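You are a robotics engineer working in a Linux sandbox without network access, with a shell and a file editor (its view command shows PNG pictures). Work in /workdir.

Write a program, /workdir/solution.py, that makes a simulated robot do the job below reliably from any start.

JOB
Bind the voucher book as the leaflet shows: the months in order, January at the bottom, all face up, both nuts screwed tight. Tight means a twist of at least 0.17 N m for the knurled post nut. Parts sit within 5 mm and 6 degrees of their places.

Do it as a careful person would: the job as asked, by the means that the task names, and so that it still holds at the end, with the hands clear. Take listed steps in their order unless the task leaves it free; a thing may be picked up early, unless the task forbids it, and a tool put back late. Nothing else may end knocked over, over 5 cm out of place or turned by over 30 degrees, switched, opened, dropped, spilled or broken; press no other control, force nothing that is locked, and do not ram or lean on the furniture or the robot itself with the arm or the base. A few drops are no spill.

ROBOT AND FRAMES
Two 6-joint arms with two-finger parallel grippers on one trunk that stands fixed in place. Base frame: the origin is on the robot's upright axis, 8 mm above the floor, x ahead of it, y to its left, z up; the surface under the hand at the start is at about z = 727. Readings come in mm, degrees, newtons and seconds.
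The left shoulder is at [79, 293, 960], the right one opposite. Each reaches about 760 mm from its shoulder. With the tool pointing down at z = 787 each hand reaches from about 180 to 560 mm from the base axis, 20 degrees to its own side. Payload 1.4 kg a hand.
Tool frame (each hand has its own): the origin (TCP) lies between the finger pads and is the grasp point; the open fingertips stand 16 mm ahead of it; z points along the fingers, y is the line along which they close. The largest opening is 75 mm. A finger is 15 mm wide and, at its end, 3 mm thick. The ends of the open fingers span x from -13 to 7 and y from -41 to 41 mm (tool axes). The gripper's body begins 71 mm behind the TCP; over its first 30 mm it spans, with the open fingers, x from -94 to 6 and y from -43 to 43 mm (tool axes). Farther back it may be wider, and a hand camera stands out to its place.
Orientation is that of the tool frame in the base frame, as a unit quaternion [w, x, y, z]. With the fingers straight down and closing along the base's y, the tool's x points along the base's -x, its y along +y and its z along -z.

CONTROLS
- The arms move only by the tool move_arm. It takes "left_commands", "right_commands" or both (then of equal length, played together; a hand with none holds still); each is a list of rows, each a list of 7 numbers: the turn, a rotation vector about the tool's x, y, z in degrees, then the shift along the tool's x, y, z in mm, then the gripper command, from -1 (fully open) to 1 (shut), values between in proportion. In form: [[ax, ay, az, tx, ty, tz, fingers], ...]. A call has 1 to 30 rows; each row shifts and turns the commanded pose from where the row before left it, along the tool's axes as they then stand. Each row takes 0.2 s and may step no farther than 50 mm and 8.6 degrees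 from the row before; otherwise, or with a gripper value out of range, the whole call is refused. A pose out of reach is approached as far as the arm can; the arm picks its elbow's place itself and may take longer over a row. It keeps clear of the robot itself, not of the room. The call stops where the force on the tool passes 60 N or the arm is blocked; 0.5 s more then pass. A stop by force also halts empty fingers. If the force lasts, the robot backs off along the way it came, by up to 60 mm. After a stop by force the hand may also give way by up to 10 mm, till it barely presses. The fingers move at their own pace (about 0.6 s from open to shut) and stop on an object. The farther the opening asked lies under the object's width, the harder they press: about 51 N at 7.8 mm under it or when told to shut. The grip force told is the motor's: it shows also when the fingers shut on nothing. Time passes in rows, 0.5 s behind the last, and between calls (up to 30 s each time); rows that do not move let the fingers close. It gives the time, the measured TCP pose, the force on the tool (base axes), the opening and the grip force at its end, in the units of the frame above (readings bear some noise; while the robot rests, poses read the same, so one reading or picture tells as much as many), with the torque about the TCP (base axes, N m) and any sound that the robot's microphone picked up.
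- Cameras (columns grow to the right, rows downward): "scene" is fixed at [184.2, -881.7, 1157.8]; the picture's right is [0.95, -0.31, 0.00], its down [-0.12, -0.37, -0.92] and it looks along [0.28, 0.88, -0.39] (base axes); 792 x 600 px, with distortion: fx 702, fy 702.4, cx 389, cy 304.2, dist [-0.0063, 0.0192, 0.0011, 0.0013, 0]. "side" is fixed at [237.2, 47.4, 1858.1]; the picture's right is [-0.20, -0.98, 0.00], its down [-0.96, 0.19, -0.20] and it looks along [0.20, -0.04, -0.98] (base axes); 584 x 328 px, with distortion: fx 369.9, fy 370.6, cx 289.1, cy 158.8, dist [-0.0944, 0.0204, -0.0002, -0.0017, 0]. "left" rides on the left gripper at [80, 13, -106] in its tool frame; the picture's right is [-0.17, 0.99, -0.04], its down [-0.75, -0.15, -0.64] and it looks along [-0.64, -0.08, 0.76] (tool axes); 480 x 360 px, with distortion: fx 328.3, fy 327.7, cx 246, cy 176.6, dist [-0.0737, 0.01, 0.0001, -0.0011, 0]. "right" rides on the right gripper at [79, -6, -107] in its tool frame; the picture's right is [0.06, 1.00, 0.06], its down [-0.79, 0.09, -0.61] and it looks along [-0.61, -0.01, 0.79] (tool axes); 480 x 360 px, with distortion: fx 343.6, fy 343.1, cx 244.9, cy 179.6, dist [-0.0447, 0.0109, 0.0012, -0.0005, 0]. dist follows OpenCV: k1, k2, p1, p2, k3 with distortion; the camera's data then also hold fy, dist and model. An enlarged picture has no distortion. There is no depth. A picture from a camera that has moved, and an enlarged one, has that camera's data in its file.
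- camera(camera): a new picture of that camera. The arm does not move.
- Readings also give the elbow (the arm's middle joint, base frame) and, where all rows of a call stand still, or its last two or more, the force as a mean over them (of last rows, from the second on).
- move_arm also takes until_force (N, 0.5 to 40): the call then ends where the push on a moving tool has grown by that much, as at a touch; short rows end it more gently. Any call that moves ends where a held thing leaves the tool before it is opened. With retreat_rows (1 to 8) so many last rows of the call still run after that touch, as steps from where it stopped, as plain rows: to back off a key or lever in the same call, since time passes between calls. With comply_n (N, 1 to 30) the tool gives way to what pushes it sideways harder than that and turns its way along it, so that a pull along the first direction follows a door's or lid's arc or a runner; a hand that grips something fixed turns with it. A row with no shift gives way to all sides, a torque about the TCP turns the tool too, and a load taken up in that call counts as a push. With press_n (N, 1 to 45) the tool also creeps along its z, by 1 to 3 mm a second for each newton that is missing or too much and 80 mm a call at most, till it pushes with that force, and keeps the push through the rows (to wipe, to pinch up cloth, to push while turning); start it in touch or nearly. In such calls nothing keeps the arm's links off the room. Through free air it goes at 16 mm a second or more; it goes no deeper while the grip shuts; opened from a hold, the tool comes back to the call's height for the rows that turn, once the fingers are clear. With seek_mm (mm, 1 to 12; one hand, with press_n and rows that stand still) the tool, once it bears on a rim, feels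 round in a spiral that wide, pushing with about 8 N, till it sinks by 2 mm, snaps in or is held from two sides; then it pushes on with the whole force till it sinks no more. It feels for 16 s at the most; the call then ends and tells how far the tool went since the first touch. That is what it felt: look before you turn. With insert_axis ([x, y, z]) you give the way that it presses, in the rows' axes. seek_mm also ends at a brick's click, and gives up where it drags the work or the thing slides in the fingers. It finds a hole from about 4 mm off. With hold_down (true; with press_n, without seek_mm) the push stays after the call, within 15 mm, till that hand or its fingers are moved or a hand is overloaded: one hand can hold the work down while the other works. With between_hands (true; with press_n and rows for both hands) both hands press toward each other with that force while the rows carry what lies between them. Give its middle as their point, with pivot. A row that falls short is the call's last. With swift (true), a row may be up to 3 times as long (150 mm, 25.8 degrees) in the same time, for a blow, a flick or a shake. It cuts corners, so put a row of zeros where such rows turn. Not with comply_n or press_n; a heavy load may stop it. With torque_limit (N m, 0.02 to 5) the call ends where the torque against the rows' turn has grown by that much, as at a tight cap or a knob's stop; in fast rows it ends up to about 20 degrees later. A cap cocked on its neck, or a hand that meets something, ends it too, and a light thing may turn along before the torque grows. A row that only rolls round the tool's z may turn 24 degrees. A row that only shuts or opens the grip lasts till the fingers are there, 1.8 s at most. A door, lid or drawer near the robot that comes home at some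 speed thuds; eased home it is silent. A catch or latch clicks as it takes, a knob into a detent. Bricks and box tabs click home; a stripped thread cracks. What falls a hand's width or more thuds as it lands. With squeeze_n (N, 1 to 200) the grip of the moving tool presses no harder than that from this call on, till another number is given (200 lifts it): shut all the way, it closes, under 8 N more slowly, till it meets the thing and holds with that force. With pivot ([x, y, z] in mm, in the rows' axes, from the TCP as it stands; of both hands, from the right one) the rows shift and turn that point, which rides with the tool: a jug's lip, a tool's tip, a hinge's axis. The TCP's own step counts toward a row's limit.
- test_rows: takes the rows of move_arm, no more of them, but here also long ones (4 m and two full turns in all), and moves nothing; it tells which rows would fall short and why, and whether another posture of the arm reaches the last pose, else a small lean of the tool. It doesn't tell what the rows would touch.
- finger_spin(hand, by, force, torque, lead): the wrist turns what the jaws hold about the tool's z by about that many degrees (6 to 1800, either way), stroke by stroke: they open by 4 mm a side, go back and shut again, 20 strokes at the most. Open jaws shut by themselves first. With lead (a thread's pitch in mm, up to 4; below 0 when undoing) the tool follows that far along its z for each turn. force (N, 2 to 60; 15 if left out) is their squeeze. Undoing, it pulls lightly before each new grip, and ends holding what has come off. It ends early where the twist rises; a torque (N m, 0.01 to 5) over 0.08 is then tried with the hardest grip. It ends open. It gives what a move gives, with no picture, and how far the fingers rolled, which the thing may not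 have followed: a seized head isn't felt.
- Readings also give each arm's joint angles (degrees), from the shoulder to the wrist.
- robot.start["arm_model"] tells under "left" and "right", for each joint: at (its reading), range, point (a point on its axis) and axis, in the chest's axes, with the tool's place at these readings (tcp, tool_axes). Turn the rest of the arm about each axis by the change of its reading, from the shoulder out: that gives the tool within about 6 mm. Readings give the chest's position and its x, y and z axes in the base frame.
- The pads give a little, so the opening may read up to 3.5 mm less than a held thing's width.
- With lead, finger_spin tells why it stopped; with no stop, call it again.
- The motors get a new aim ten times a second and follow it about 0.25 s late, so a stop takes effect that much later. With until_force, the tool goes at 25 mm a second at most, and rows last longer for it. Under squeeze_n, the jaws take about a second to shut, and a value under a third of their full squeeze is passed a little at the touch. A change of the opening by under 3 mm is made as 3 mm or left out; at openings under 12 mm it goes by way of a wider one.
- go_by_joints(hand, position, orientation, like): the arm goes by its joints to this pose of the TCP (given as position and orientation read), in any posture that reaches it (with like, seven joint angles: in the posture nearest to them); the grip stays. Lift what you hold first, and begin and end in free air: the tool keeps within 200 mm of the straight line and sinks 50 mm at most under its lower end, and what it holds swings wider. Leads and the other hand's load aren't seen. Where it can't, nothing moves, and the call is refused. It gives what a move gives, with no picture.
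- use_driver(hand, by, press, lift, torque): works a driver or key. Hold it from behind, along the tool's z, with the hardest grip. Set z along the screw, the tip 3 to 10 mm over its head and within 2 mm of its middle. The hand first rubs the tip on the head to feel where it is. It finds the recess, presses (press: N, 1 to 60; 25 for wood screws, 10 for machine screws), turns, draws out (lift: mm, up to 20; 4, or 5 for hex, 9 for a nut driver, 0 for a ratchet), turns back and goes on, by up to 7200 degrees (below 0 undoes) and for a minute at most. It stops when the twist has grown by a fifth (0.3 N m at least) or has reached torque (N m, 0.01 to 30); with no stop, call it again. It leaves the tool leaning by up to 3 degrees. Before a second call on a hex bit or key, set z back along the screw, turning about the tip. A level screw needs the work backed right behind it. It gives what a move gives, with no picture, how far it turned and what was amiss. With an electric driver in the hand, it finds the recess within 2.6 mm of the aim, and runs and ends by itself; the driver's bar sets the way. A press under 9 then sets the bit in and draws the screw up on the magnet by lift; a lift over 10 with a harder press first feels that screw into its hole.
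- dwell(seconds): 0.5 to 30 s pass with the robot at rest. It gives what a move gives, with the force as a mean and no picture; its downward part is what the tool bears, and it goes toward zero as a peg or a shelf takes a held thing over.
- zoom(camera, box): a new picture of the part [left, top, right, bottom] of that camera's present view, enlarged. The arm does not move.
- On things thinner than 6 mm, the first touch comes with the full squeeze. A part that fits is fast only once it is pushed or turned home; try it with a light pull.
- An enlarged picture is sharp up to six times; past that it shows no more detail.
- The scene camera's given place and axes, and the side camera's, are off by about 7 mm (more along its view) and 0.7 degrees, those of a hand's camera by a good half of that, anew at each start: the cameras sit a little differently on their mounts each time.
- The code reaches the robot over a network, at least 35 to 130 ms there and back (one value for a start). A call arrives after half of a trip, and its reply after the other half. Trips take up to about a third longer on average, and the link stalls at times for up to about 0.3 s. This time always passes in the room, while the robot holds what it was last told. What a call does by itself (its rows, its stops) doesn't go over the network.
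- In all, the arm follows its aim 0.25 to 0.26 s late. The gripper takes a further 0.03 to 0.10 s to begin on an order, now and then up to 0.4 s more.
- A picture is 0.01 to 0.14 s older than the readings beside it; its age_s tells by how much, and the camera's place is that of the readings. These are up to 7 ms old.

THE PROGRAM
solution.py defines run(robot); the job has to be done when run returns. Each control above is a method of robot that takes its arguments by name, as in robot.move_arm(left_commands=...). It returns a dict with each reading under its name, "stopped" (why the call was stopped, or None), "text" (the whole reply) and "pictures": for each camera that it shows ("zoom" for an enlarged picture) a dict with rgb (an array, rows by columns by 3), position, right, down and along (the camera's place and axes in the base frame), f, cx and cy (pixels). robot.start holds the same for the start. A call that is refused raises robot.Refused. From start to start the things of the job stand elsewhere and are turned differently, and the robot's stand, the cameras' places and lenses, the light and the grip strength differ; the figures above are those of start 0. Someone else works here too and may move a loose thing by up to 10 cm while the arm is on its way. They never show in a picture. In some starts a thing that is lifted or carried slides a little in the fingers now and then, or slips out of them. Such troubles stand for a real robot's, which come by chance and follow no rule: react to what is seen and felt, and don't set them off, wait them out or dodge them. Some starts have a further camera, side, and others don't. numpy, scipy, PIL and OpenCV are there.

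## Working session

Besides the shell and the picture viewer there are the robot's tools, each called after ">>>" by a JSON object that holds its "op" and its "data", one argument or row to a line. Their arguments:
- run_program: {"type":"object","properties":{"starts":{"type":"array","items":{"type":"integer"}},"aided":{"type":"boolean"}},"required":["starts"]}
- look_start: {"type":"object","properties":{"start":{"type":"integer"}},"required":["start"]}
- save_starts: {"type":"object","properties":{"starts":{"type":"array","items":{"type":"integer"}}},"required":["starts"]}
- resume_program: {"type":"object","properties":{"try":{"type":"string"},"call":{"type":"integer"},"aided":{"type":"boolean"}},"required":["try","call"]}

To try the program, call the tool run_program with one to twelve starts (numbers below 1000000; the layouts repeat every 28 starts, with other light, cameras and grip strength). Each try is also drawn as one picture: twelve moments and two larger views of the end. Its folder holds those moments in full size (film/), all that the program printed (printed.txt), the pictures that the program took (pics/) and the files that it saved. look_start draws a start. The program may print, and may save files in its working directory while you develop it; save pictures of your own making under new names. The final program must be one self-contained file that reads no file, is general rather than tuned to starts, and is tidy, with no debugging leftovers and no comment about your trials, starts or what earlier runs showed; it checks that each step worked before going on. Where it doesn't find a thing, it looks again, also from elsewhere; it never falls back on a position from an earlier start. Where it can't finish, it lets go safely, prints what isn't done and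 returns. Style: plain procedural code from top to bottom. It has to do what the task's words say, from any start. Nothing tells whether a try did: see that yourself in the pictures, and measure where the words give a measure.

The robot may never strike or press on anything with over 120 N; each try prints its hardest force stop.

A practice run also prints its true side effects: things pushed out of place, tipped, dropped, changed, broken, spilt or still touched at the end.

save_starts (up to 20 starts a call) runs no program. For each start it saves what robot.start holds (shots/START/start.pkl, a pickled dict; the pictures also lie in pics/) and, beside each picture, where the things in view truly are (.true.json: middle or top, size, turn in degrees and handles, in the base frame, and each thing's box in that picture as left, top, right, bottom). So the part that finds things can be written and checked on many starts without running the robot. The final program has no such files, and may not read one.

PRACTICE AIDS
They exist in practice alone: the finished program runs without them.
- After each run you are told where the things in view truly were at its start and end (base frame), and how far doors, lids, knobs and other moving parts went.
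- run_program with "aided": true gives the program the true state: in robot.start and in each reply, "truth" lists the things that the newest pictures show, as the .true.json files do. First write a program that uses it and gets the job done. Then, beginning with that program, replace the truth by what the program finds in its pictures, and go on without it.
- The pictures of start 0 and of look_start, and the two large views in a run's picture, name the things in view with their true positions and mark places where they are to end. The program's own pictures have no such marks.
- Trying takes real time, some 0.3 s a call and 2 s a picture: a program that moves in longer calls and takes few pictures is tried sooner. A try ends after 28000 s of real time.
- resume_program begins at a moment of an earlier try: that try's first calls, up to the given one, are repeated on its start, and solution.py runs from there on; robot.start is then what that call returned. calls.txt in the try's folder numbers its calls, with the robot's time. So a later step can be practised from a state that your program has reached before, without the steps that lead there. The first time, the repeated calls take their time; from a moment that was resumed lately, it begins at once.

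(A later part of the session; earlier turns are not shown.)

View /workdir/runs/062_start125/film.png

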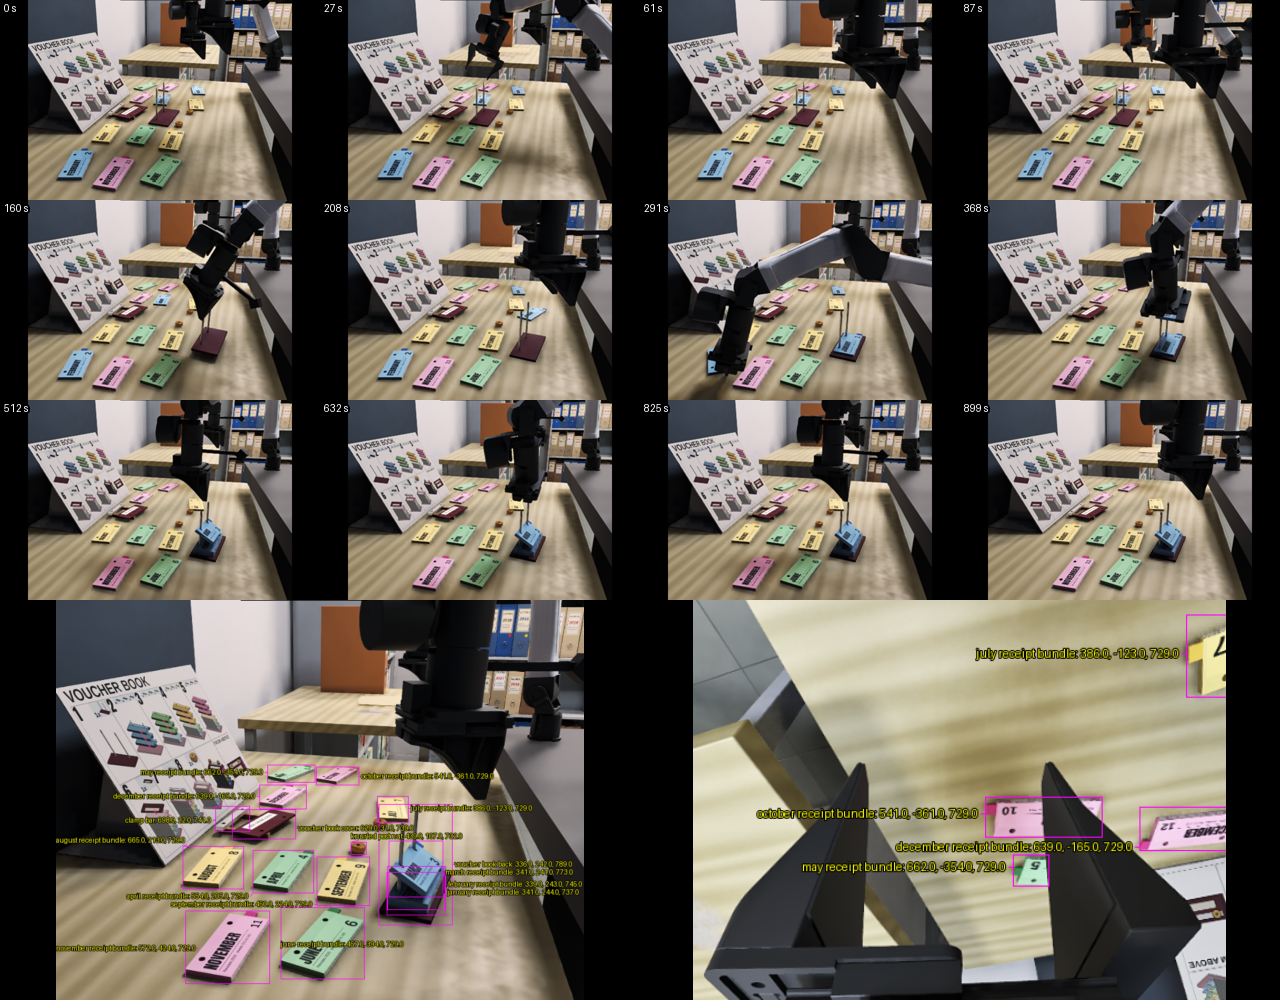

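```bash
cd /workdir && cmp solution.py bak/final_062.py && wc -l solution.py src/*.py && cat src/i_act.py
```

```text
  1981 solution.py
   200 src/a_head.py
    92 src/b_motion.py
   309 src/c_vision.py
   139 src/d_survey.py
   127 src/e_parts.py
   108 src/f_room.py
   277 src/g_plan.py
   169 src/h_look.py
   293 src/i_act.py
   161 src/ii_nuts.py
   133 src/j_run.py
  3989 total

# ---------------------------------------------------------------- moving parts on the table

def width_of(w, name):
    return (5.7 if name == "back" else SIZE[kind_of(name)][1]) * w["scale"]


def holds(w, hand, name):
    return -5.5 < opening(w, hand) - width_of(w, name) < 3 and w["reply"][hand + "_finger_force"] > 1.0


def bear(w, hand, least, most):
    """Moves the tool up or down till it presses on what is under it with between least and most newtons."""
    for _ in range(5):
        force = w["reply"][hand + "_wrist_force"][2]
        if least <= force <= most:
            return
        straight(w, hand, shifted(aimed(w, hand), np.clip((force - (least + most) / 2) / 3.5, -5, 4) * UP))


def straddle(w, hand, name, grip):
    """Lowers the open fingers round a part till they barely touch; tells whether they got down beside it."""
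    kind, tool = kind_of(name), w["parts"][name] @ grip
    travel(w, hand, shifted(tool, LIFT * UP), spread(w, kind))
    straight(w, hand, shifted(tool, 14 * UP))
    trim(w, hand)
    straight(w, hand, shifted(tool, -DIG[kind] * UP), 6)
    bear(w, hand, -3, 3.2)
    log("STRADDLE", (here(w, hand) - tool)[:3, 3])
    return (here(w, hand) - tool)[2, 3] < 6


def line_up(w, hand, name):
    """Corrects a part's pose by a look from the hand that hovers over it."""
    picture, kind, last = snap(w, hand), kind_of(name), w["parts"][name]
    yaws = bearing(last[:3, 0]) + np.arange(-9, 10, 3)
    guesses = [pose for lift in (0, 5) for _, pose in search([picture], kind, w["scale"], last[:3, 3] + lift * UP, 30, yaws)]
    best = max((fit([picture], kind, w["scale"], pose, 2, 5) for pose in guesses + [last]), key=lambda result: result["score"])
    log("LINE UP", round(best["score"], 2), round(best["seen"], 2), (best["pose"] - last)[:3, 3])
    if best["score"] > 0.62:
        w["parts"][name] = levelled(best["pose"], best["pose"][2, 3])


def take(w, hand, name, grip):
    """Grips a part lightly."""
    arm, kind, width = w[hand], kind_of(name), width_of(w, name)
    if not straddle(w, hand, name, grip):
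        rise(w, hand, 24)
        line_up(w, hand, name)
        straddle(w, hand, name, grip)
    fingers(w, hand, max(0, width - BITE[kind]), squeeze_n=SQUEEZE[kind])
    log("GRIP", name, hand, round(opening(w, hand) / w["scale"], 1), w["reply"][hand + "_finger_force"], (here(w, hand) - w["parts"][name] @ grip)[:3, 3], round(grip[2, 0], 2))
    for share in (0.65, 0.55, 0.45):
        if kind not in PRINTED or abs(opening(w, hand) - width) < 1.3:
            break
        bowed = opening(w, hand) < width
        fingers(w, hand, width + 5, squeeze_n=15)
        fingers(w, hand, width - BITE[kind], squeeze_n=SQUEEZE[kind] * (share if bowed else 1.5))
        log("GRIP AGAIN", round(opening(w, hand) / w["scale"], 1), w["reply"][hand + "_finger_force"])
    if not holds(w, hand, name):
        raise RuntimeError(f"the fingers missed {name}")
    arm.update(load=name, held=inv(grip))


def pick(w, hand, name, grip):
    take(w, hand, name, grip)
    over_posts = post_tips(w)[0, 2] + 20 - w["parts"][name][2, 3]
    among_posts = name != "back" and by_the_posts(w, w["parts"][name], 60)
    straight(w, hand, shifted(w["parts"][name] @ grip, max(LIFT, over_posts * among_posts) * UP), 12)


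def let_go(w, hand):
    """Opens the fingers and notes where that leaves the part."""
    arm, name = w[hand], w[hand]["load"]
    w["parts"][name], arm["load"] = levelled(here(w, hand) @ arm["held"], resting(w, kind_of(name))), None
    fingers(w, hand, spread(w, kind_of(name)))


def rise(w, hand, height=LIFT):
    straight(w, hand, raised(w[hand], aimed(w, hand), aimed(w, hand)[2, 3] + height), 20)


def put(w, hand, spot):
    tool = spot @ inv(w[hand]["held"])
    travel(w, hand, shifted(tool, LIFT * UP))
    straight(w, hand, tool, 8)
    let_go(w, hand)
    rise(w, hand)


def carry(w, hand, name, grip, spot):
    pick(w, hand, name, grip)
    put(w, hand, spot)


def drag(w, hand, name, grip, spot):
    take(w, hand, name, grip)
    straight(w, hand, shifted(spot @ grip, 3 * UP), 10)
    let_go(w, hand)
    rise(w, hand)


def push(w, hand, name, way, end, press):
    most = 4 + press
    fingers(w, hand, 0, squeeze_n=200)
    travel(w, hand, shifted(way[0], LIFT * UP))
    w["parts"][name] = end
    # Fingers that come down on top of the part begin once more, farther back.
    for start in (way[0], shifted(way[0], 1.2 * (way[0] - way[1])[:3, 3])):
        straight(w, hand, shifted(start, 14 * UP))
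        trim(w, hand)
        straight(w, hand, shifted(start, -press * UP), 6)
        log("LANDED", (here(w, hand) - start)[:3, 3])
        if (here(w, hand) - start)[2, 3] < 5:
            break
    for pose in way[1:]:
        straight(w, hand, shifted(pose, -press * UP), 6)
        trim(w, hand, 0.3, (1, 1, 0))
        # Leaning fingers that are pushed tip first can wedge on the table.
        press -= max(0, w["reply"][hand + "_wrist_force"][2] - most) / 2
    straight(w, hand, shifted(way[-1], 0.5 * (way[-2] - way[-1])[:3, 3] + 6 * UP))
    rise(w, hand)
    trim(w, hand)


# ---------------------------------------------------------------- binding

def see_bar_ends(w, picture, seen):
    """The held bar's pose from enlarged pictures, as it is too narrow for its slope to show in a plain one."""
    last, results = picture["tool"] @ w[BINDER]["held"], []
    ends = [close_up(w, picture, end) for end in apply(seen, 1.1 * hole_points(w, "bar"))]
    for start in [seen] + [last @ frame(rot(y=turn)) for turn in (-6, 0, 6)]:
        results.append(fit(ends, "bar", w["scale"], fit(ends, "bar", w["scale"], start, 4, 4)["pose"], 4, 4))
    # The edges of the stack under the bar match too, so the pose that moved least is preferred.
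    best = max(results, key=lambda result: result["score"] - 0.01 * norm(difference(last, result["pose"])))
    log("HELD CLOSE", round(best["score"], 2), difference(last, best["pose"]))
    return best["pose"] if best["score"] > 0.6 else seen


def see_load(w):
    """Measures how the part sits in the binding hand."""
    arm, picture = w[BINDER], snap(w, BINDER)
    kind, results = kind_of(arm["load"]), []
    for slide, turn in ((0, 0), (-7, 0), (7, 0), (0, 12), (0, -12), (-14, 0), (14, 0)):
        result = {"pose": picture["tool"] @ arm["held"] @ frame(rot(y=turn), (slide, 0, 0))}
        for _ in range(2):
            result = fit([picture], kind, w["scale"], result["pose"], 4, 4)
        results.append((min(result["score"], result["groups"][4:].max()), result["pose"]))
        if results[-1][0] > 0.85:
            break
    score, pose = max(results, key=lambda rated: rated[0])
    log("HELD", round(score, 2), difference(picture["tool"] @ arm["held"], pose))
    if score < 0.45:
        raise RuntimeError(f"{arm['load']} sits badly in the fingers")
    arm["held"] = inv(picture["tool"]) @ (see_bar_ends(w, picture, pose) if kind == "bar" else pose)
    return picture


def post_tips(w):
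    return apply(w["parts"]["back"], POSTS * w["scale"])


def seat(w, kind, height):
    """The pose of a part whose holes are in line with the posts, with its underside at a height over their tips."""
    book, scale = w["parts"]["back"], w["scale"]
    return book @ frame(None, (0, (POSTS[0, 1] - HOLES[kind][0][1]) * scale, (POSTS[0, 2] + SIZE[kind][2]) * scale + height))


def peek_pose(w):
    """The pose nearest to threading from which both tips show past the fingers and the held part."""
    arm, name = w[BINDER], w[BINDER]["load"]
    free = free_view(arm["lens"], arm["mount"], opening(w, BINDER))
    for low, high in blocks(w, name):
        box = apply(inv(arm["mount"]) @ arm["held"], np.array(list(itertools.product(*zip(low, high)))) * w["scale"])
        cv2.fillConvexPoly(free, cv2.convexHull(pixels(arm["lens"], box).round().astype(np.int32)), 0)
    rings = np.array([tip + 7 * rot(z=angle)[:, 0] for tip in post_tips(w) for angle in range(0, 360, 45)])
    steps = [hinge("z", turn, (x, y, 0)) for turn in range(-25, 11, 5) for x in range(-60, 61, 6) for y in range(-70, 31, 5)]
    for step in sorted(steps, key=lambda step: norm(apply(step, POSTS) - POSTS).sum()):
        tool = seat(w, kind_of(name), 12) @ step @ inv(arm["held"])
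        if sample(free, pixels(arm["lens"], apply(inv(tool @ arm["mount"]), rings))).min() > 0.9 and slack(arm, tool) > 0:
            return tool
    raise RuntimeError("the posts can't be seen past the part")


def close_up(w, picture, point):
    """An enlarged picture round a point that the binding hand's camera sees."""
    half = np.array([60, 45])
    middle = np.clip(project(picture, point), half, picture["rgb"].shape[1::-1] - half)
    return snap(w, BINDER, (*middle - half, *middle + half))


def see_tips(w, picture):
    """Corrects the book's pose from the tips of its posts; their spacing tells how far away they are."""
    found = [find_tip(close_up(w, picture, guess), guess, w["scale"]) for guess in post_tips(w)]
    (near, far), scores = zip(*found)
    eye, stretch = picture["camera"][:3, 3], norm(POSTS[1] - POSTS[0]) * w["scale"] / norm(far - near)
    log("TIPS", np.array([near, far] - post_tips(w))[:, :2].ravel(), np.array(scores), round(80 / stretch, 1))
    if min(scores) < 0.27 or abs(stretch - 1) > 0.035:
        return False
    middle = eye + stretch * ((near + far) / 2 - eye)
    w["parts"]["back"] = hinge("z", bearing(far - near), middle) @ frame(None, -POSTS.mean(0) * w["scale"])
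    return True


def hole_offsets(w):
    """Where the lower ends of the held part's holes are, from the tips of the posts."""
    holes = hole_points(w, kind_of(w[BINDER]["load"]), 1)
    return apply(here(w, BINDER) @ w[BINDER]["held"], holes) - post_tips(w)


def feel_down(w, tool, depth, radius):
    """Lowers the tool in small circles, so that a hole that is a little off finds its post."""
    circles = [shifted(tool, radius * math.sin(math.pi * share) ** 0.5 * rot(z=900 * share)[:, 0] - depth * share * UP)
               for share in np.linspace(0.05, 0.999, 18)]
    follow(w, BINDER, circles)


def thread(w, name):
    """Brings the holes of the held part over both posts; tells whether that worked."""
    arm, kind = w[BINDER], kind_of(name)
    travel(w, BINDER, shifted(peek_pose(w), 16 * UP))
    for retry in range(4):
        if retry == 0:
            see_load(w)
        straight(w, BINDER, peek_pose(w), 15)
        trim(w, BINDER)
        if not see_tips(w, see_load(w)):
            return False
        for height in (8, 5, 3):
            straight(w, BINDER, seat(w, kind, height) @ inv(arm["held"]), 15)
            trim(w, BINDER, 0.5)
        log("OVER", hole_offsets(w).ravel())
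        feel_down(w, seat(w, kind, 2) @ inv(arm["held"]), 7, 1.2 + 0.5 * retry)
        see_load(w)
        log("DOWN", hole_offsets(w).ravel())
        if hole_offsets(w)[:, 2].max() < -1.5:
            feel_down(w, seat(w, kind, -5) @ inv(arm["held"]), 9, 0.8)
            see_load(w)
            log("DEEP", hole_offsets(w).ravel())
            if hole_offsets(w)[:, 2].max() < -9.5:
                return True
        straight(w, BINDER, shifted(aimed(w, BINDER), (12 - hole_offsets(w)[:, 2].min()) * UP), 5)
    return False


def height_on_posts(w, name):
    """How far over its place on the stack a part is, at each of its holes; None if it isn't on both posts."""
    kind = kind_of(name)
    holes = apply(inv(w["parts"]["back"]) @ w["parts"][name], np.pad(HOLES[kind], ((0, 0), (0, 1))) * w["scale"]) / w["scale"]
    holes = holes[holes[:, 0].argsort()] - SIZE[kind][2] * UP
    if norm((holes - POSTS)[:, :2]).max() > 7:
        return None
    return holes[:, 2] - stack_height(w)


def in_place(w, name):
    heights = height_on_posts(w, name)
    log("HEIGHTS", heights)
    return heights is not None and heights.mean() < 3.5 and heights.max() < 6


def press_down(w, name):
    """Pushes a part that hangs on the posts down with the shut fingers, beginning at its higher end."""
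    book, scale, heights = w["parts"]["back"], w["scale"], height_on_posts(w, name)
    top = POSTS[heights.argmax()] * (0.6, 1, 1) + 20 * UP
    bottom = (0, POSTS[0, 1], max(stack_height(w) + SIZE[kind_of(name)][2] - 2, POSTS[0, 2] - 62))
    ways = [[book @ tool_pose(np.multiply(point, scale), heading) @ frame(None, (0, 0, -16)) for point in (top, bottom)]
            for heading in (-90, 90)]
    start, end = max(ways, key=lambda way: slack(w[BINDER], way[0]))
    use(w, BINDER)
    fingers(w, BINDER, 0, squeeze_n=200)
    travel(w, BINDER, start)
    w["parts"][name] = shifted(w["parts"][name], -heights.mean() * scale * UP)
    straight(w, BINDER, end, 5, until_force=35)
    straight(w, BINDER, shifted(end, (start[2, 3] - end[2, 3]) * UP))


def lay_on(w, name):
    """Threads the held part, leads it down the posts, lets go and tells whether it lies on the stack."""
    arm, kind = w[BINDER], kind_of(name)
    if not thread(w, name):
        free_hands(w)
        look_at_book(w)
        return False
    room_left = (POSTS[0, 2] - stack_height(w)) * w["scale"]
    depth = min(room_left - 2, 60)
    # A part that slips here is on the posts already and is best left to slide down them.
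    attempt(w, straight, BINDER, seat(w, kind, -depth) @ inv(arm["held"]), 6)
    let_go(w, BINDER)
    w["parts"][name] = seat(w, kind, -room_left)
    rise(w, BINDER, depth + 24)
    return recognise(w, snap(w, BINDER), name, 14, 6) and in_place(w, name)
```

```bash
cd /workdir && ls runs/062_start125 && cat runs/062_start125/printed.txt | head -50 && sed -n 236,275p runs/062_start125/calls.txt | cut -c1-260
```

```text
calls.txt
film
film.png
pics
printed.txt
solution.py
Not done: not bound are March, April, May, June, July, August, September, October, November, December, cover, bar, first nut, second nut.
Mishaps on the way: stopped in row 8 (left hand): the held thing left the tool
236 436.5 s camera
237 437.8 s move_arm
238 437.9 s camera
239 438.1 s zoom
240 438.2 s zoom
241 439.7 s move_arm
242 440.5 s move_arm
243 441.6 s move_arm
244 445.8 s move_arm
245 446.0 s camera
246 450.3 s move_arm
247 450.4 s camera
248 453.0 s move_arm
249 454.4 s move_arm
250 456.1 s move_arm
251 456.3 s camera
252 457.9 s move_arm
253 458.0 s camera
254 460.4 s move_arm
255 463.9 s move_arm
256 468.1 s move_arm
257 469.4 s move_arm
258 473.1 s move_arm
259 473.2 s camera
260 475.7 s move_arm
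261 475.8 s camera
262 478.2 s move_arm
263 481.3 s move_arm
264 485.5 s move_arm
265 486.7 s move_arm
266 490.4 s move_arm
267 490.6 s camera
268 492.9 s move_arm
269 496.4 s move_arm
270 500.6 s move_arm
271 501.8 s move_arm
272 505.5 s move_arm
273 505.7 s camera
274 508.1 s move_arm
275 511.6 s move_arm
```

```bash
cd /workdir && cat src/a_head.py src/b_motion.py src/j_run.py
```

```text
"""Binds the voucher book: twelve bundles in month order, cover, clamp bar, two nuts.

Units are mm and degrees; poses are 4 x 4 matrices. A part's frame lies in the middle
of its top face, with x along it (toward the tab) and y toward its holes. A "read" pose
of a tool is what the motors tell, a "true" pose is corrected by the calibration.
"""
import functools
import itertools
import math
import re

import cv2
import numpy as np
from scipy.optimize import least_squares, linear_sum_assignment
from scipy.spatial.transform import Rotation

HANDS = ("left", "right")
SIDE = {"left": 1, "right": -1}
OTHER = {"left": "right", "right": "left"}
BINDER = "left"
MONTHS = ("January", "February", "March", "April", "May", "June", "July", "August",
          "September", "October", "November", "December")
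NUTS = ("first nut", "second nut")
LAYERS = MONTHS + ("cover", "bar")
ORDER = LAYERS + NUTS
UP = np.array([0.0, 0.0, 1.0])
HALF_TURN = np.diag([-1.0, -1.0, 1.0, 1.0])

# The parts at their nominal size; the common scale is measured. An "edge" is the bar on its narrow side.
SIZE = {"bundle": (125, 56, 8), "cover": (132, 58, 4), "bar": (116, 16, 8), "edge": (116, 8, 16),
        "back": (155, 72, 7), "nut": (25, 25, 14), "rack": (92, 115, 12)}
HOLES = {"bundle": [(-40, 18), (40, 18)], "cover": [(-40, 18), (40, 18)],
         "bar": [(-40, 0), (40, 0)], "edge": [], "back": [], "nut": [(0, 0)]}
PRINTED, SAME_PRINT = ("bundle", "cover"), 0.89
BORE = 3.8
RAIL_WIDTH = 10
LEAFLET_SLOPE = 65
POSTS = np.array([[-40.0, 18.0, 115.5], [40.0, 18.0, 115.5]])
QUARTER_HUES = (222, 140, 52, 342)

# The arm.
UPPER_ARM, FOREARM, WRIST_LINK = 264.0, 252.2, 74.0
WRIST = np.array([-44.0, 0.0, -166.3])
JOINT_ENDS = np.array([145, 116, 170, 100.5, 87, 117])
USUAL_GIVE = np.array([0, 0.035, 0.02, 0.42, 1.05, 0])
TRUNK = (190.0, 450.0, 855.0)
FULL_OPENING = 75.0
LIFT = 32.0
MOST_SURVEYS, MOST_TURNS, MOST_KNOCKS, MOST_STEPS = 3, 6, 6, 30
LEAD, STROKE = 1.0, 180
# A nut is tight at 0.17 N m. The joints' friction blurs the twist less, the more readings it is a mean of.
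TIGHT_TWISTS = {1: 0.45, 3: 0.31, 6: 0.26}
SQUEEZE = {"bundle": 5, "cover": 12, "bar": 30, "nut": 25, "back": 200}
BITE = {"bundle": 2.5, "cover": 4.5, "bar": 9, "nut": 9, "back": 9}
DIG = {"bundle": 3.5, "cover": 3.5, "bar": 3.5, "nut": 0, "back": 0}


# ---------------------------------------------------------------- geometry

def frame(rotation=None, position=(0, 0, 0)):
    pose = np.eye(4)
    if rotation is not None:
        pose[:3, :3] = rotation
    pose[:3, 3] = position
    return pose


def rot(x=0.0, y=0.0, z=0.0):
    return cv2.Rodrigues(np.radians([float(x), float(y), float(z)]))[0]


def rotvec(pose):
    return np.degrees(cv2.Rodrigues(pose[:3, :3])[0].ravel())


def inv(pose):
    return frame(pose[:3, :3].T, -pose[:3, :3].T @ pose[:3, 3])


def difference(pose, other):
    """The turn and the shift that lead from pose to other, in the axes of pose."""
    step = inv(pose) @ other
    return np.r_[rotvec(step), step[:3, 3]]


def apply(pose, points):
    return np.asarray(points, float) @ pose[:3, :3].T + pose[:3, 3]


def shifted(pose, step):
    return frame(pose[:3, :3], pose[:3, 3] + step)


def norm(vectors):
    return np.linalg.norm(vectors, axis=-1)


def bearing(vector):
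    return math.degrees(math.atan2(vector[1], vector[0]))


def wrap(angle):
    return (angle + 180) % 360 - 180


def tilt(pose):
    return math.degrees(math.acos(min(1.0, pose[2, 2])))


def levelled(pose, z):
    return frame(rot(z=bearing(pose[:3, 0])), (pose[0, 3], pose[1, 3], z))


def resting(w, kind):
    """The height of the top face of a part that lies on the table."""
    return w["table"] + SIZE[kind][2] * w["scale"]


def hole_points(w, kind, depth=0.0):
    return np.array([(x, y, -depth * SIZE[kind][2]) for x, y in HOLES[kind]]) * w["scale"]


def corners(kind, scale):
    length, width, _ = SIZE[kind]
    return np.array([[1, 1, 0], [1, -1, 0], [-1, -1, 0], [-1, 1, 0]]) * [length, width, 0] * scale / 2


# ---------------------------------------------------------------- kinematics

def hinge(axis, angle, position=(0, 0, 0)):
    c, s = math.cos(math.radians(angle)), math.sin(math.radians(angle))
    x, y, z = position
    if axis == "z":
        return np.array([[c, -s, 0, x], [s, c, 0, y], [0, 0, 1, z], [0, 0, 0, 1]])
    return np.array([[c, 0, s, x], [0, 1, 0, y], [-s, 0, c, z], [0, 0, 0, 1]])


def links(arm, q):
    """The frames of the six links and of the tool at the joint angles q."""
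    steps = (hinge("z", q[0], arm["base"]), hinge("y", -q[1], (20, 0, 0)),
             hinge("y", q[2], (UPPER_ARM, 0, 0)), hinge("y", q[3], (FOREARM, 0, 0)),
             hinge("z", q[4], (WRIST_LINK, 0, 0)), hinge("y", 90) @ hinge("z", q[5]),
             hinge("z", 0, -WRIST))
    return list(itertools.accumulate(steps, np.matmul))


def joints(arm, pose):
    """The joint angles of a read pose, and the mm by which the arm could still stretch."""
    x, y, z = pose[:3, :3] @ WRIST + pose[:3, 3] - arm["base"]
    azimuth = math.atan2(y, x)
    local = hinge("z", -math.degrees(azimuth)) @ pose
    sideways = math.asin(max(-1.0, min(1.0, local[1, 2])))
    dip = math.atan2(-local[2, 2], local[0, 2])
    out, up = math.hypot(x, y) - 20 - WRIST_LINK * math.cos(dip), z + WRIST_LINK * math.sin(dip)
    span = math.hypot(out, up)
    cosine = (span ** 2 - UPPER_ARM ** 2 - FOREARM ** 2) / (2 * UPPER_ARM * FOREARM)
    bend = math.acos(max(-1.0, min(1.0, cosine)))
    rise = math.atan2(up, out) + math.atan2(FOREARM * math.sin(bend), UPPER_ARM + FOREARM * math.cos(bend))
    across = (-math.sin(dip), 0, -math.cos(dip))
    roll = math.atan2(-local[:3, 1] @ across, local[:3, 0] @ across)
    return np.degrees([azimuth, rise, bend, dip + rise - bend, sideways, roll]), UPPER_ARM + FOREARM - span


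def true_joints(arm, true):
    return joints(arm, inv(arm["stand"]) @ true @ inv(arm["flange"]))


def joint_errors(arm, q):
    """Offsets of the joints plus their give under the weight of the arm."""
    chain = links(arm, q)
    loads = [14.4 * apply(chain[1], (132, 0, 0)), 9.6 * apply(chain[2], (125, 0, 25)),
             4.6 * apply(chain[3], (55, 0, 50)), 3.9 * chain[4][:3, 3], 6.9 * apply(chain[6], (-38, 0, -90))]
    torque = np.zeros(6)
    for j, axis, weight in ((1, -chain[1][:3, 1], 39.4), (2, chain[2][:3, 1], 25.0),
                            (3, chain[3][:3, 1], 15.4), (4, chain[4][:3, 2], 10.8)):
        moment = (sum(loads[j - 1:]) - weight * chain[j][:3, 3]) / 1000
        torque[j] = axis[1] * moment[0] - axis[0] * moment[1]
    return arm["offset"] + arm["give"] * torque


def to_true(arm, read):
    q = joints(arm, read)[0]
    return arm["stand"] @ links(arm, q + joint_errors(arm, q))[6] @ inv(links(arm, q)[6]) @ read @ arm["flange"]


def to_read(arm, true):
    goal = true_joints(arm, true)[0]
    q = goal - joint_errors(arm, goal)
    return links(arm, np.clip(goal - joint_errors(arm, q), -JOINT_ENDS, JOINT_ENDS))[6]


def slack(arm, true):
    """How far (mm or degrees) a true pose lies inside the reach and the joints' ranges."""
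    q, stretch = true_joints(arm, true)
    if stretch <= 0:
        return stretch - 2
    q = q - arm["usual_error"]
    return min(stretch - 2, q[2] - 9, 140 - q[2], 100 - q[3], 86 - abs(q[4]), 116.5 - abs(q[5]), q[1] + 25)


# ---------------------------------------------------------------- moving

def read_pose(reply, hand):
    s, x, y, z = reply[hand + "_orientation"]
    return frame(Rotation.from_quat([x, y, z, s]).as_matrix(), reply[hand + "_position"])


def here(w, hand):
    return to_true(w[hand], read_pose(w["reply"], hand))


def aimed(w, hand):
    return to_true(w[hand], w[hand]["aim"])


def opening(w, hand):
    return w["reply"][hand + "_opening"]


def tool_pose(position, heading, pitch=0.0, lean=0.0):
    """Fingers down, tool x toward heading; pitch tips the fingers toward tool x, lean sideways."""
    return frame(rot(z=heading) @ rot(x=180 + lean) @ rot(y=pitch), position)


def line(start, end, step=40.0, angle=7.0):
    turn, shift = rotvec(inv(start) @ end), end[:3, 3] - start[:3, 3]
    count = max(1, math.ceil(norm(shift) / step), math.ceil(norm(turn) / angle))
    return [frame(start[:3, :3] @ rot(*turn * k / count), start[:3, 3] + shift * k / count)
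            for k in range(1, count + 1)]


def swing(arm, start, end, step=35.0):
    """True poses from start to end with all joints turning evenly."""
    first, last = (true_joints(arm, pose)[0] for pose in (start, end))
    count = len(line(start, end, step))
    while True:
        poses = [arm["stand"] @ links(arm, first + (last - first) * k / count)[6] @ arm["flange"] for k in range(count + 1)]
        if all(len(line(a, b, step)) == 1 for a, b in zip(poses, poses[1:])):
            return poses[1:]
        count += 1 + count // 6


def follow(w, hand, poses, gap=None, **options):
    """Leads the tool through true poses, with the fingers told to stand gap mm apart.

    Tells whether it ended at a force or torque that was asked for; any other stop of a move raises.
    """
    arm, limits = w[hand], (48, 25 if options.get("swift") else 8.4)
    if gap is not None:
        arm["gap"] = gap
    aims, start, grip = [], aimed(w, hand), float(1 - 2 * arm["gap"] / FULL_OPENING)
    for pose in poses:
        aim = arm["aim"] if np.array_equal(pose, start) else to_read(arm, pose)
        aims += line(aims[-1] if aims else arm["aim"], aim, *limits)
    shortfalls = 0
    while aims:
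        lead = line(arm["aim"], aims[0], *limits)[:-1]
        way = [arm["aim"], *lead, *aims][:31]
        rows = [[*difference(a, b).round(6).tolist(), grip] for a, b in zip(way, way[1:])]
        w["reply"] = w["robot"].move_arm(**{hand + "_commands": rows}, **options)
        # A call ends at the first row that falls short.
        stopped, short = w["reply"]["stopped"], re.search(r"out of reach.*?row (\d+)", w["reply"]["text"])
        arm["aim"] = read_pose(w["reply"], hand) if stopped or short else way[-1]
        aims = aims[max(1, (int(short[1]) if short else 30) - len(lead)):]
        shortfalls += bool(short)
        if shortfalls > 4:
            raise RuntimeError("the arm can't go that way")
        if stopped and ("until_force" in options or "torque_limit" in options):
            return True
        if stopped and not np.allclose(way, way[0]):
            w["knocks"] += "left the tool" not in stopped
            raise RuntimeError(stopped)
        if arm["load"] and not holds(w, hand, arm["load"]):
            raise RuntimeError(f"{arm['load']} slipped")
    return False


def fingers(w, hand, gap, **options):
    follow(w, hand, [aimed(w, hand)] * 3, gap, **options)


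def straight(w, hand, goal, step=30.0, gap=None, **options):
    follow(w, hand, line(aimed(w, hand), goal, step), gap, **options)


def trim(w, hand, share=0.6, axes=(1, 1, 1)):
    """Takes over a share of how far the free tool rests from its aim, so that the next move makes up for it."""
    aim, read = w[hand]["aim"], read_pose(w["reply"], hand)
    turn = share * min(axes) * rotvec(inv(aim) @ read)
    w[hand]["aim"] = shifted(aim @ frame(rot(*turn)), share * (read - aim)[:3, 3] * axes)



# ---------------------------------------------------------------- the job

def prepare(w, pictures):
    """Adds a survey to the pictures, calibrates the arms and finds the parts; tells whether all were found."""
    names = ("back",) + ORDER
    pictures += survey(w, 25 if pictures else 0)
    if adjust(w, pictures):
        w["leaflet"] = find_leaflet(w, pictures)
        w["parts"] = find_parts(w, pictures, names)
        rack = rack_under(w, w["parts"])
        if rack is not None:
            w["parts"]["rack"] = rack
    return all(name in w["parts"] for name in names)


def advance(w, name):
    """Takes the next step toward binding a part, after a fresh look; tells whether the part is in its place."""
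    if name in LAYERS and by_the_posts(w, w["parts"][name], 60):
        look(w, BINDER, name, seat(w, "bundle", 30) @ binding_grasps(w, "bundle")[0])
        if in_place(w, name):
            return True
        if height_on_posts(w, name) is not None:
            press_down(w, name)
            return False
    if name in NUTS:
        look_at_book(w)
        if by_the_posts(w, w["parts"][name], 70):
            look(w, BINDER, name)
        if on_its_post(w, name):
            return screw_down(w, name)
    nearer = HANDS[int(w["parts"][name][1, 3] < 0)]
    deed, hand, part, plan = next_step(w, name, [nearer, OTHER[nearer]])
    if part != name:
        attempt(w, look, nearer, name)
        deed, hand, part, plan = next_step(w, name, [nearer, OTHER[nearer]])
    for first in (True, False):
        look(w, hand, part, shifted(w["parts"][part] @ plan[0], 55 * UP) if deed == "bind" else None)
        seen = hand, part
        deed, hand, part, plan = next_step(w, name, [hand, OTHER[hand]] if first else [hand])
        if seen == (hand, part):
            break
    else:
        return False
    log("STEP", part, deed, hand)
    w["steps"].append((deed, part))
    if deed == "bind":
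        pick(w, hand, name, *plan)
        return start_nut(w, name) and screw_down(w, name) if name in NUTS else lay_on(w, name)
    if deed == "look":
        raise RuntimeError(f"there is no way to get at {name}")
    {"carry": carry, "drag": drag, "push": push}[deed](w, hand, part, *plan)
    if part == "back":
        look_at_book(w)
        return suits_binding(w, w["parts"]["back"])
    return False


def free_hands(w):
    """Lifts the hands clear and puts down what they still hold."""
    for hand in HANDS:
        arm = w[hand]
        if arm["load"] and not holds(w, hand, arm["load"]):
            let_go(w, hand)
        elif not arm["load"] and opening(w, hand) > 3 and w["reply"][hand + "_finger_force"] > 1:
            fingers(w, hand, min(FULL_OPENING, opening(w, hand) + 15), squeeze_n=200)
        height = 175 if "back" not in w["parts"] or by_the_posts(w, aimed(w, hand), 80) else 70
        rise(w, hand, max(0, w["table"] + height - aimed(w, hand)[2, 3]))
        if arm["load"]:
            name, grip, now, boxes = arm["load"], inv(arm["held"]), aimed(w, hand) @ arm["held"], room(w, arm["load"])
            spot = free_spot(w, name, lambda spot: norm(difference(now, spot)),
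                             lambda spot: can_grip(w, hand, name, spot @ grip, boxes, 10))
            put(w, hand, w["parts"][name] if spot is None else spot)
    return True


def attempt(w, action, *arguments):
    """Tells whether an action succeeded, or gives None if it ended in a mishap."""
    try:
        return bool(action(w, *arguments))
    except (RuntimeError, w["robot"].Refused) as mishap:
        log("MISHAP", mishap)
        w["mishaps"].append(str(mishap).split(";")[0])
        return None


def insist(w, times, action, *arguments):
    """Repeats an action till it succeeds, and frees the hands after each mishap."""
    for _ in range(times):
        checkpoint(w, arguments)
        outcome = attempt(w, action, *arguments)
        if outcome:
            return True
        stuck = outcome is None and not any(attempt(w, free_hands) for _ in range(4))
        if stuck or w["knocks"] > MOST_KNOCKS:
            break
    return False


def withdraw(w):
    free_hands(w)
    for hand in HANDS:
        use(w, hand)
    return True


def bind(w):
    """Builds the book from the back up; gives what is left to do."""
    if not insist(w, MOST_STEPS, advance, "back"):
        return "the back isn't within reach, so nothing is bound"
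    for count, name in enumerate(ORDER):
        if not insist(w, MOST_STEPS, advance, name):
            return "not bound are " + ", ".join(ORDER[count:])
        if name in LAYERS:
            del w["parts"][name]
        w["bound"].append(name)
    return None


def run(robot):
    w = begin(robot)
    if insist(w, 2, prepare, []):
        undone = bind(w)
    else:
        undone = "nothing is bound; not found are " + ", ".join(name for name in ("back",) + ORDER if name not in w["parts"])
    if not insist(w, 2, withdraw):
        print("The hands couldn't be withdrawn.")
    if undone:
        print(f"Not done: {undone}.")
    else:
        print("The book is bound;", " and ".join(f"the {name} took {w['twists'][name]:.2f} N m" for name in NUTS))
    if w["mishaps"]:
        print("Mishaps on the way:", "; ".join(w["mishaps"]))
```

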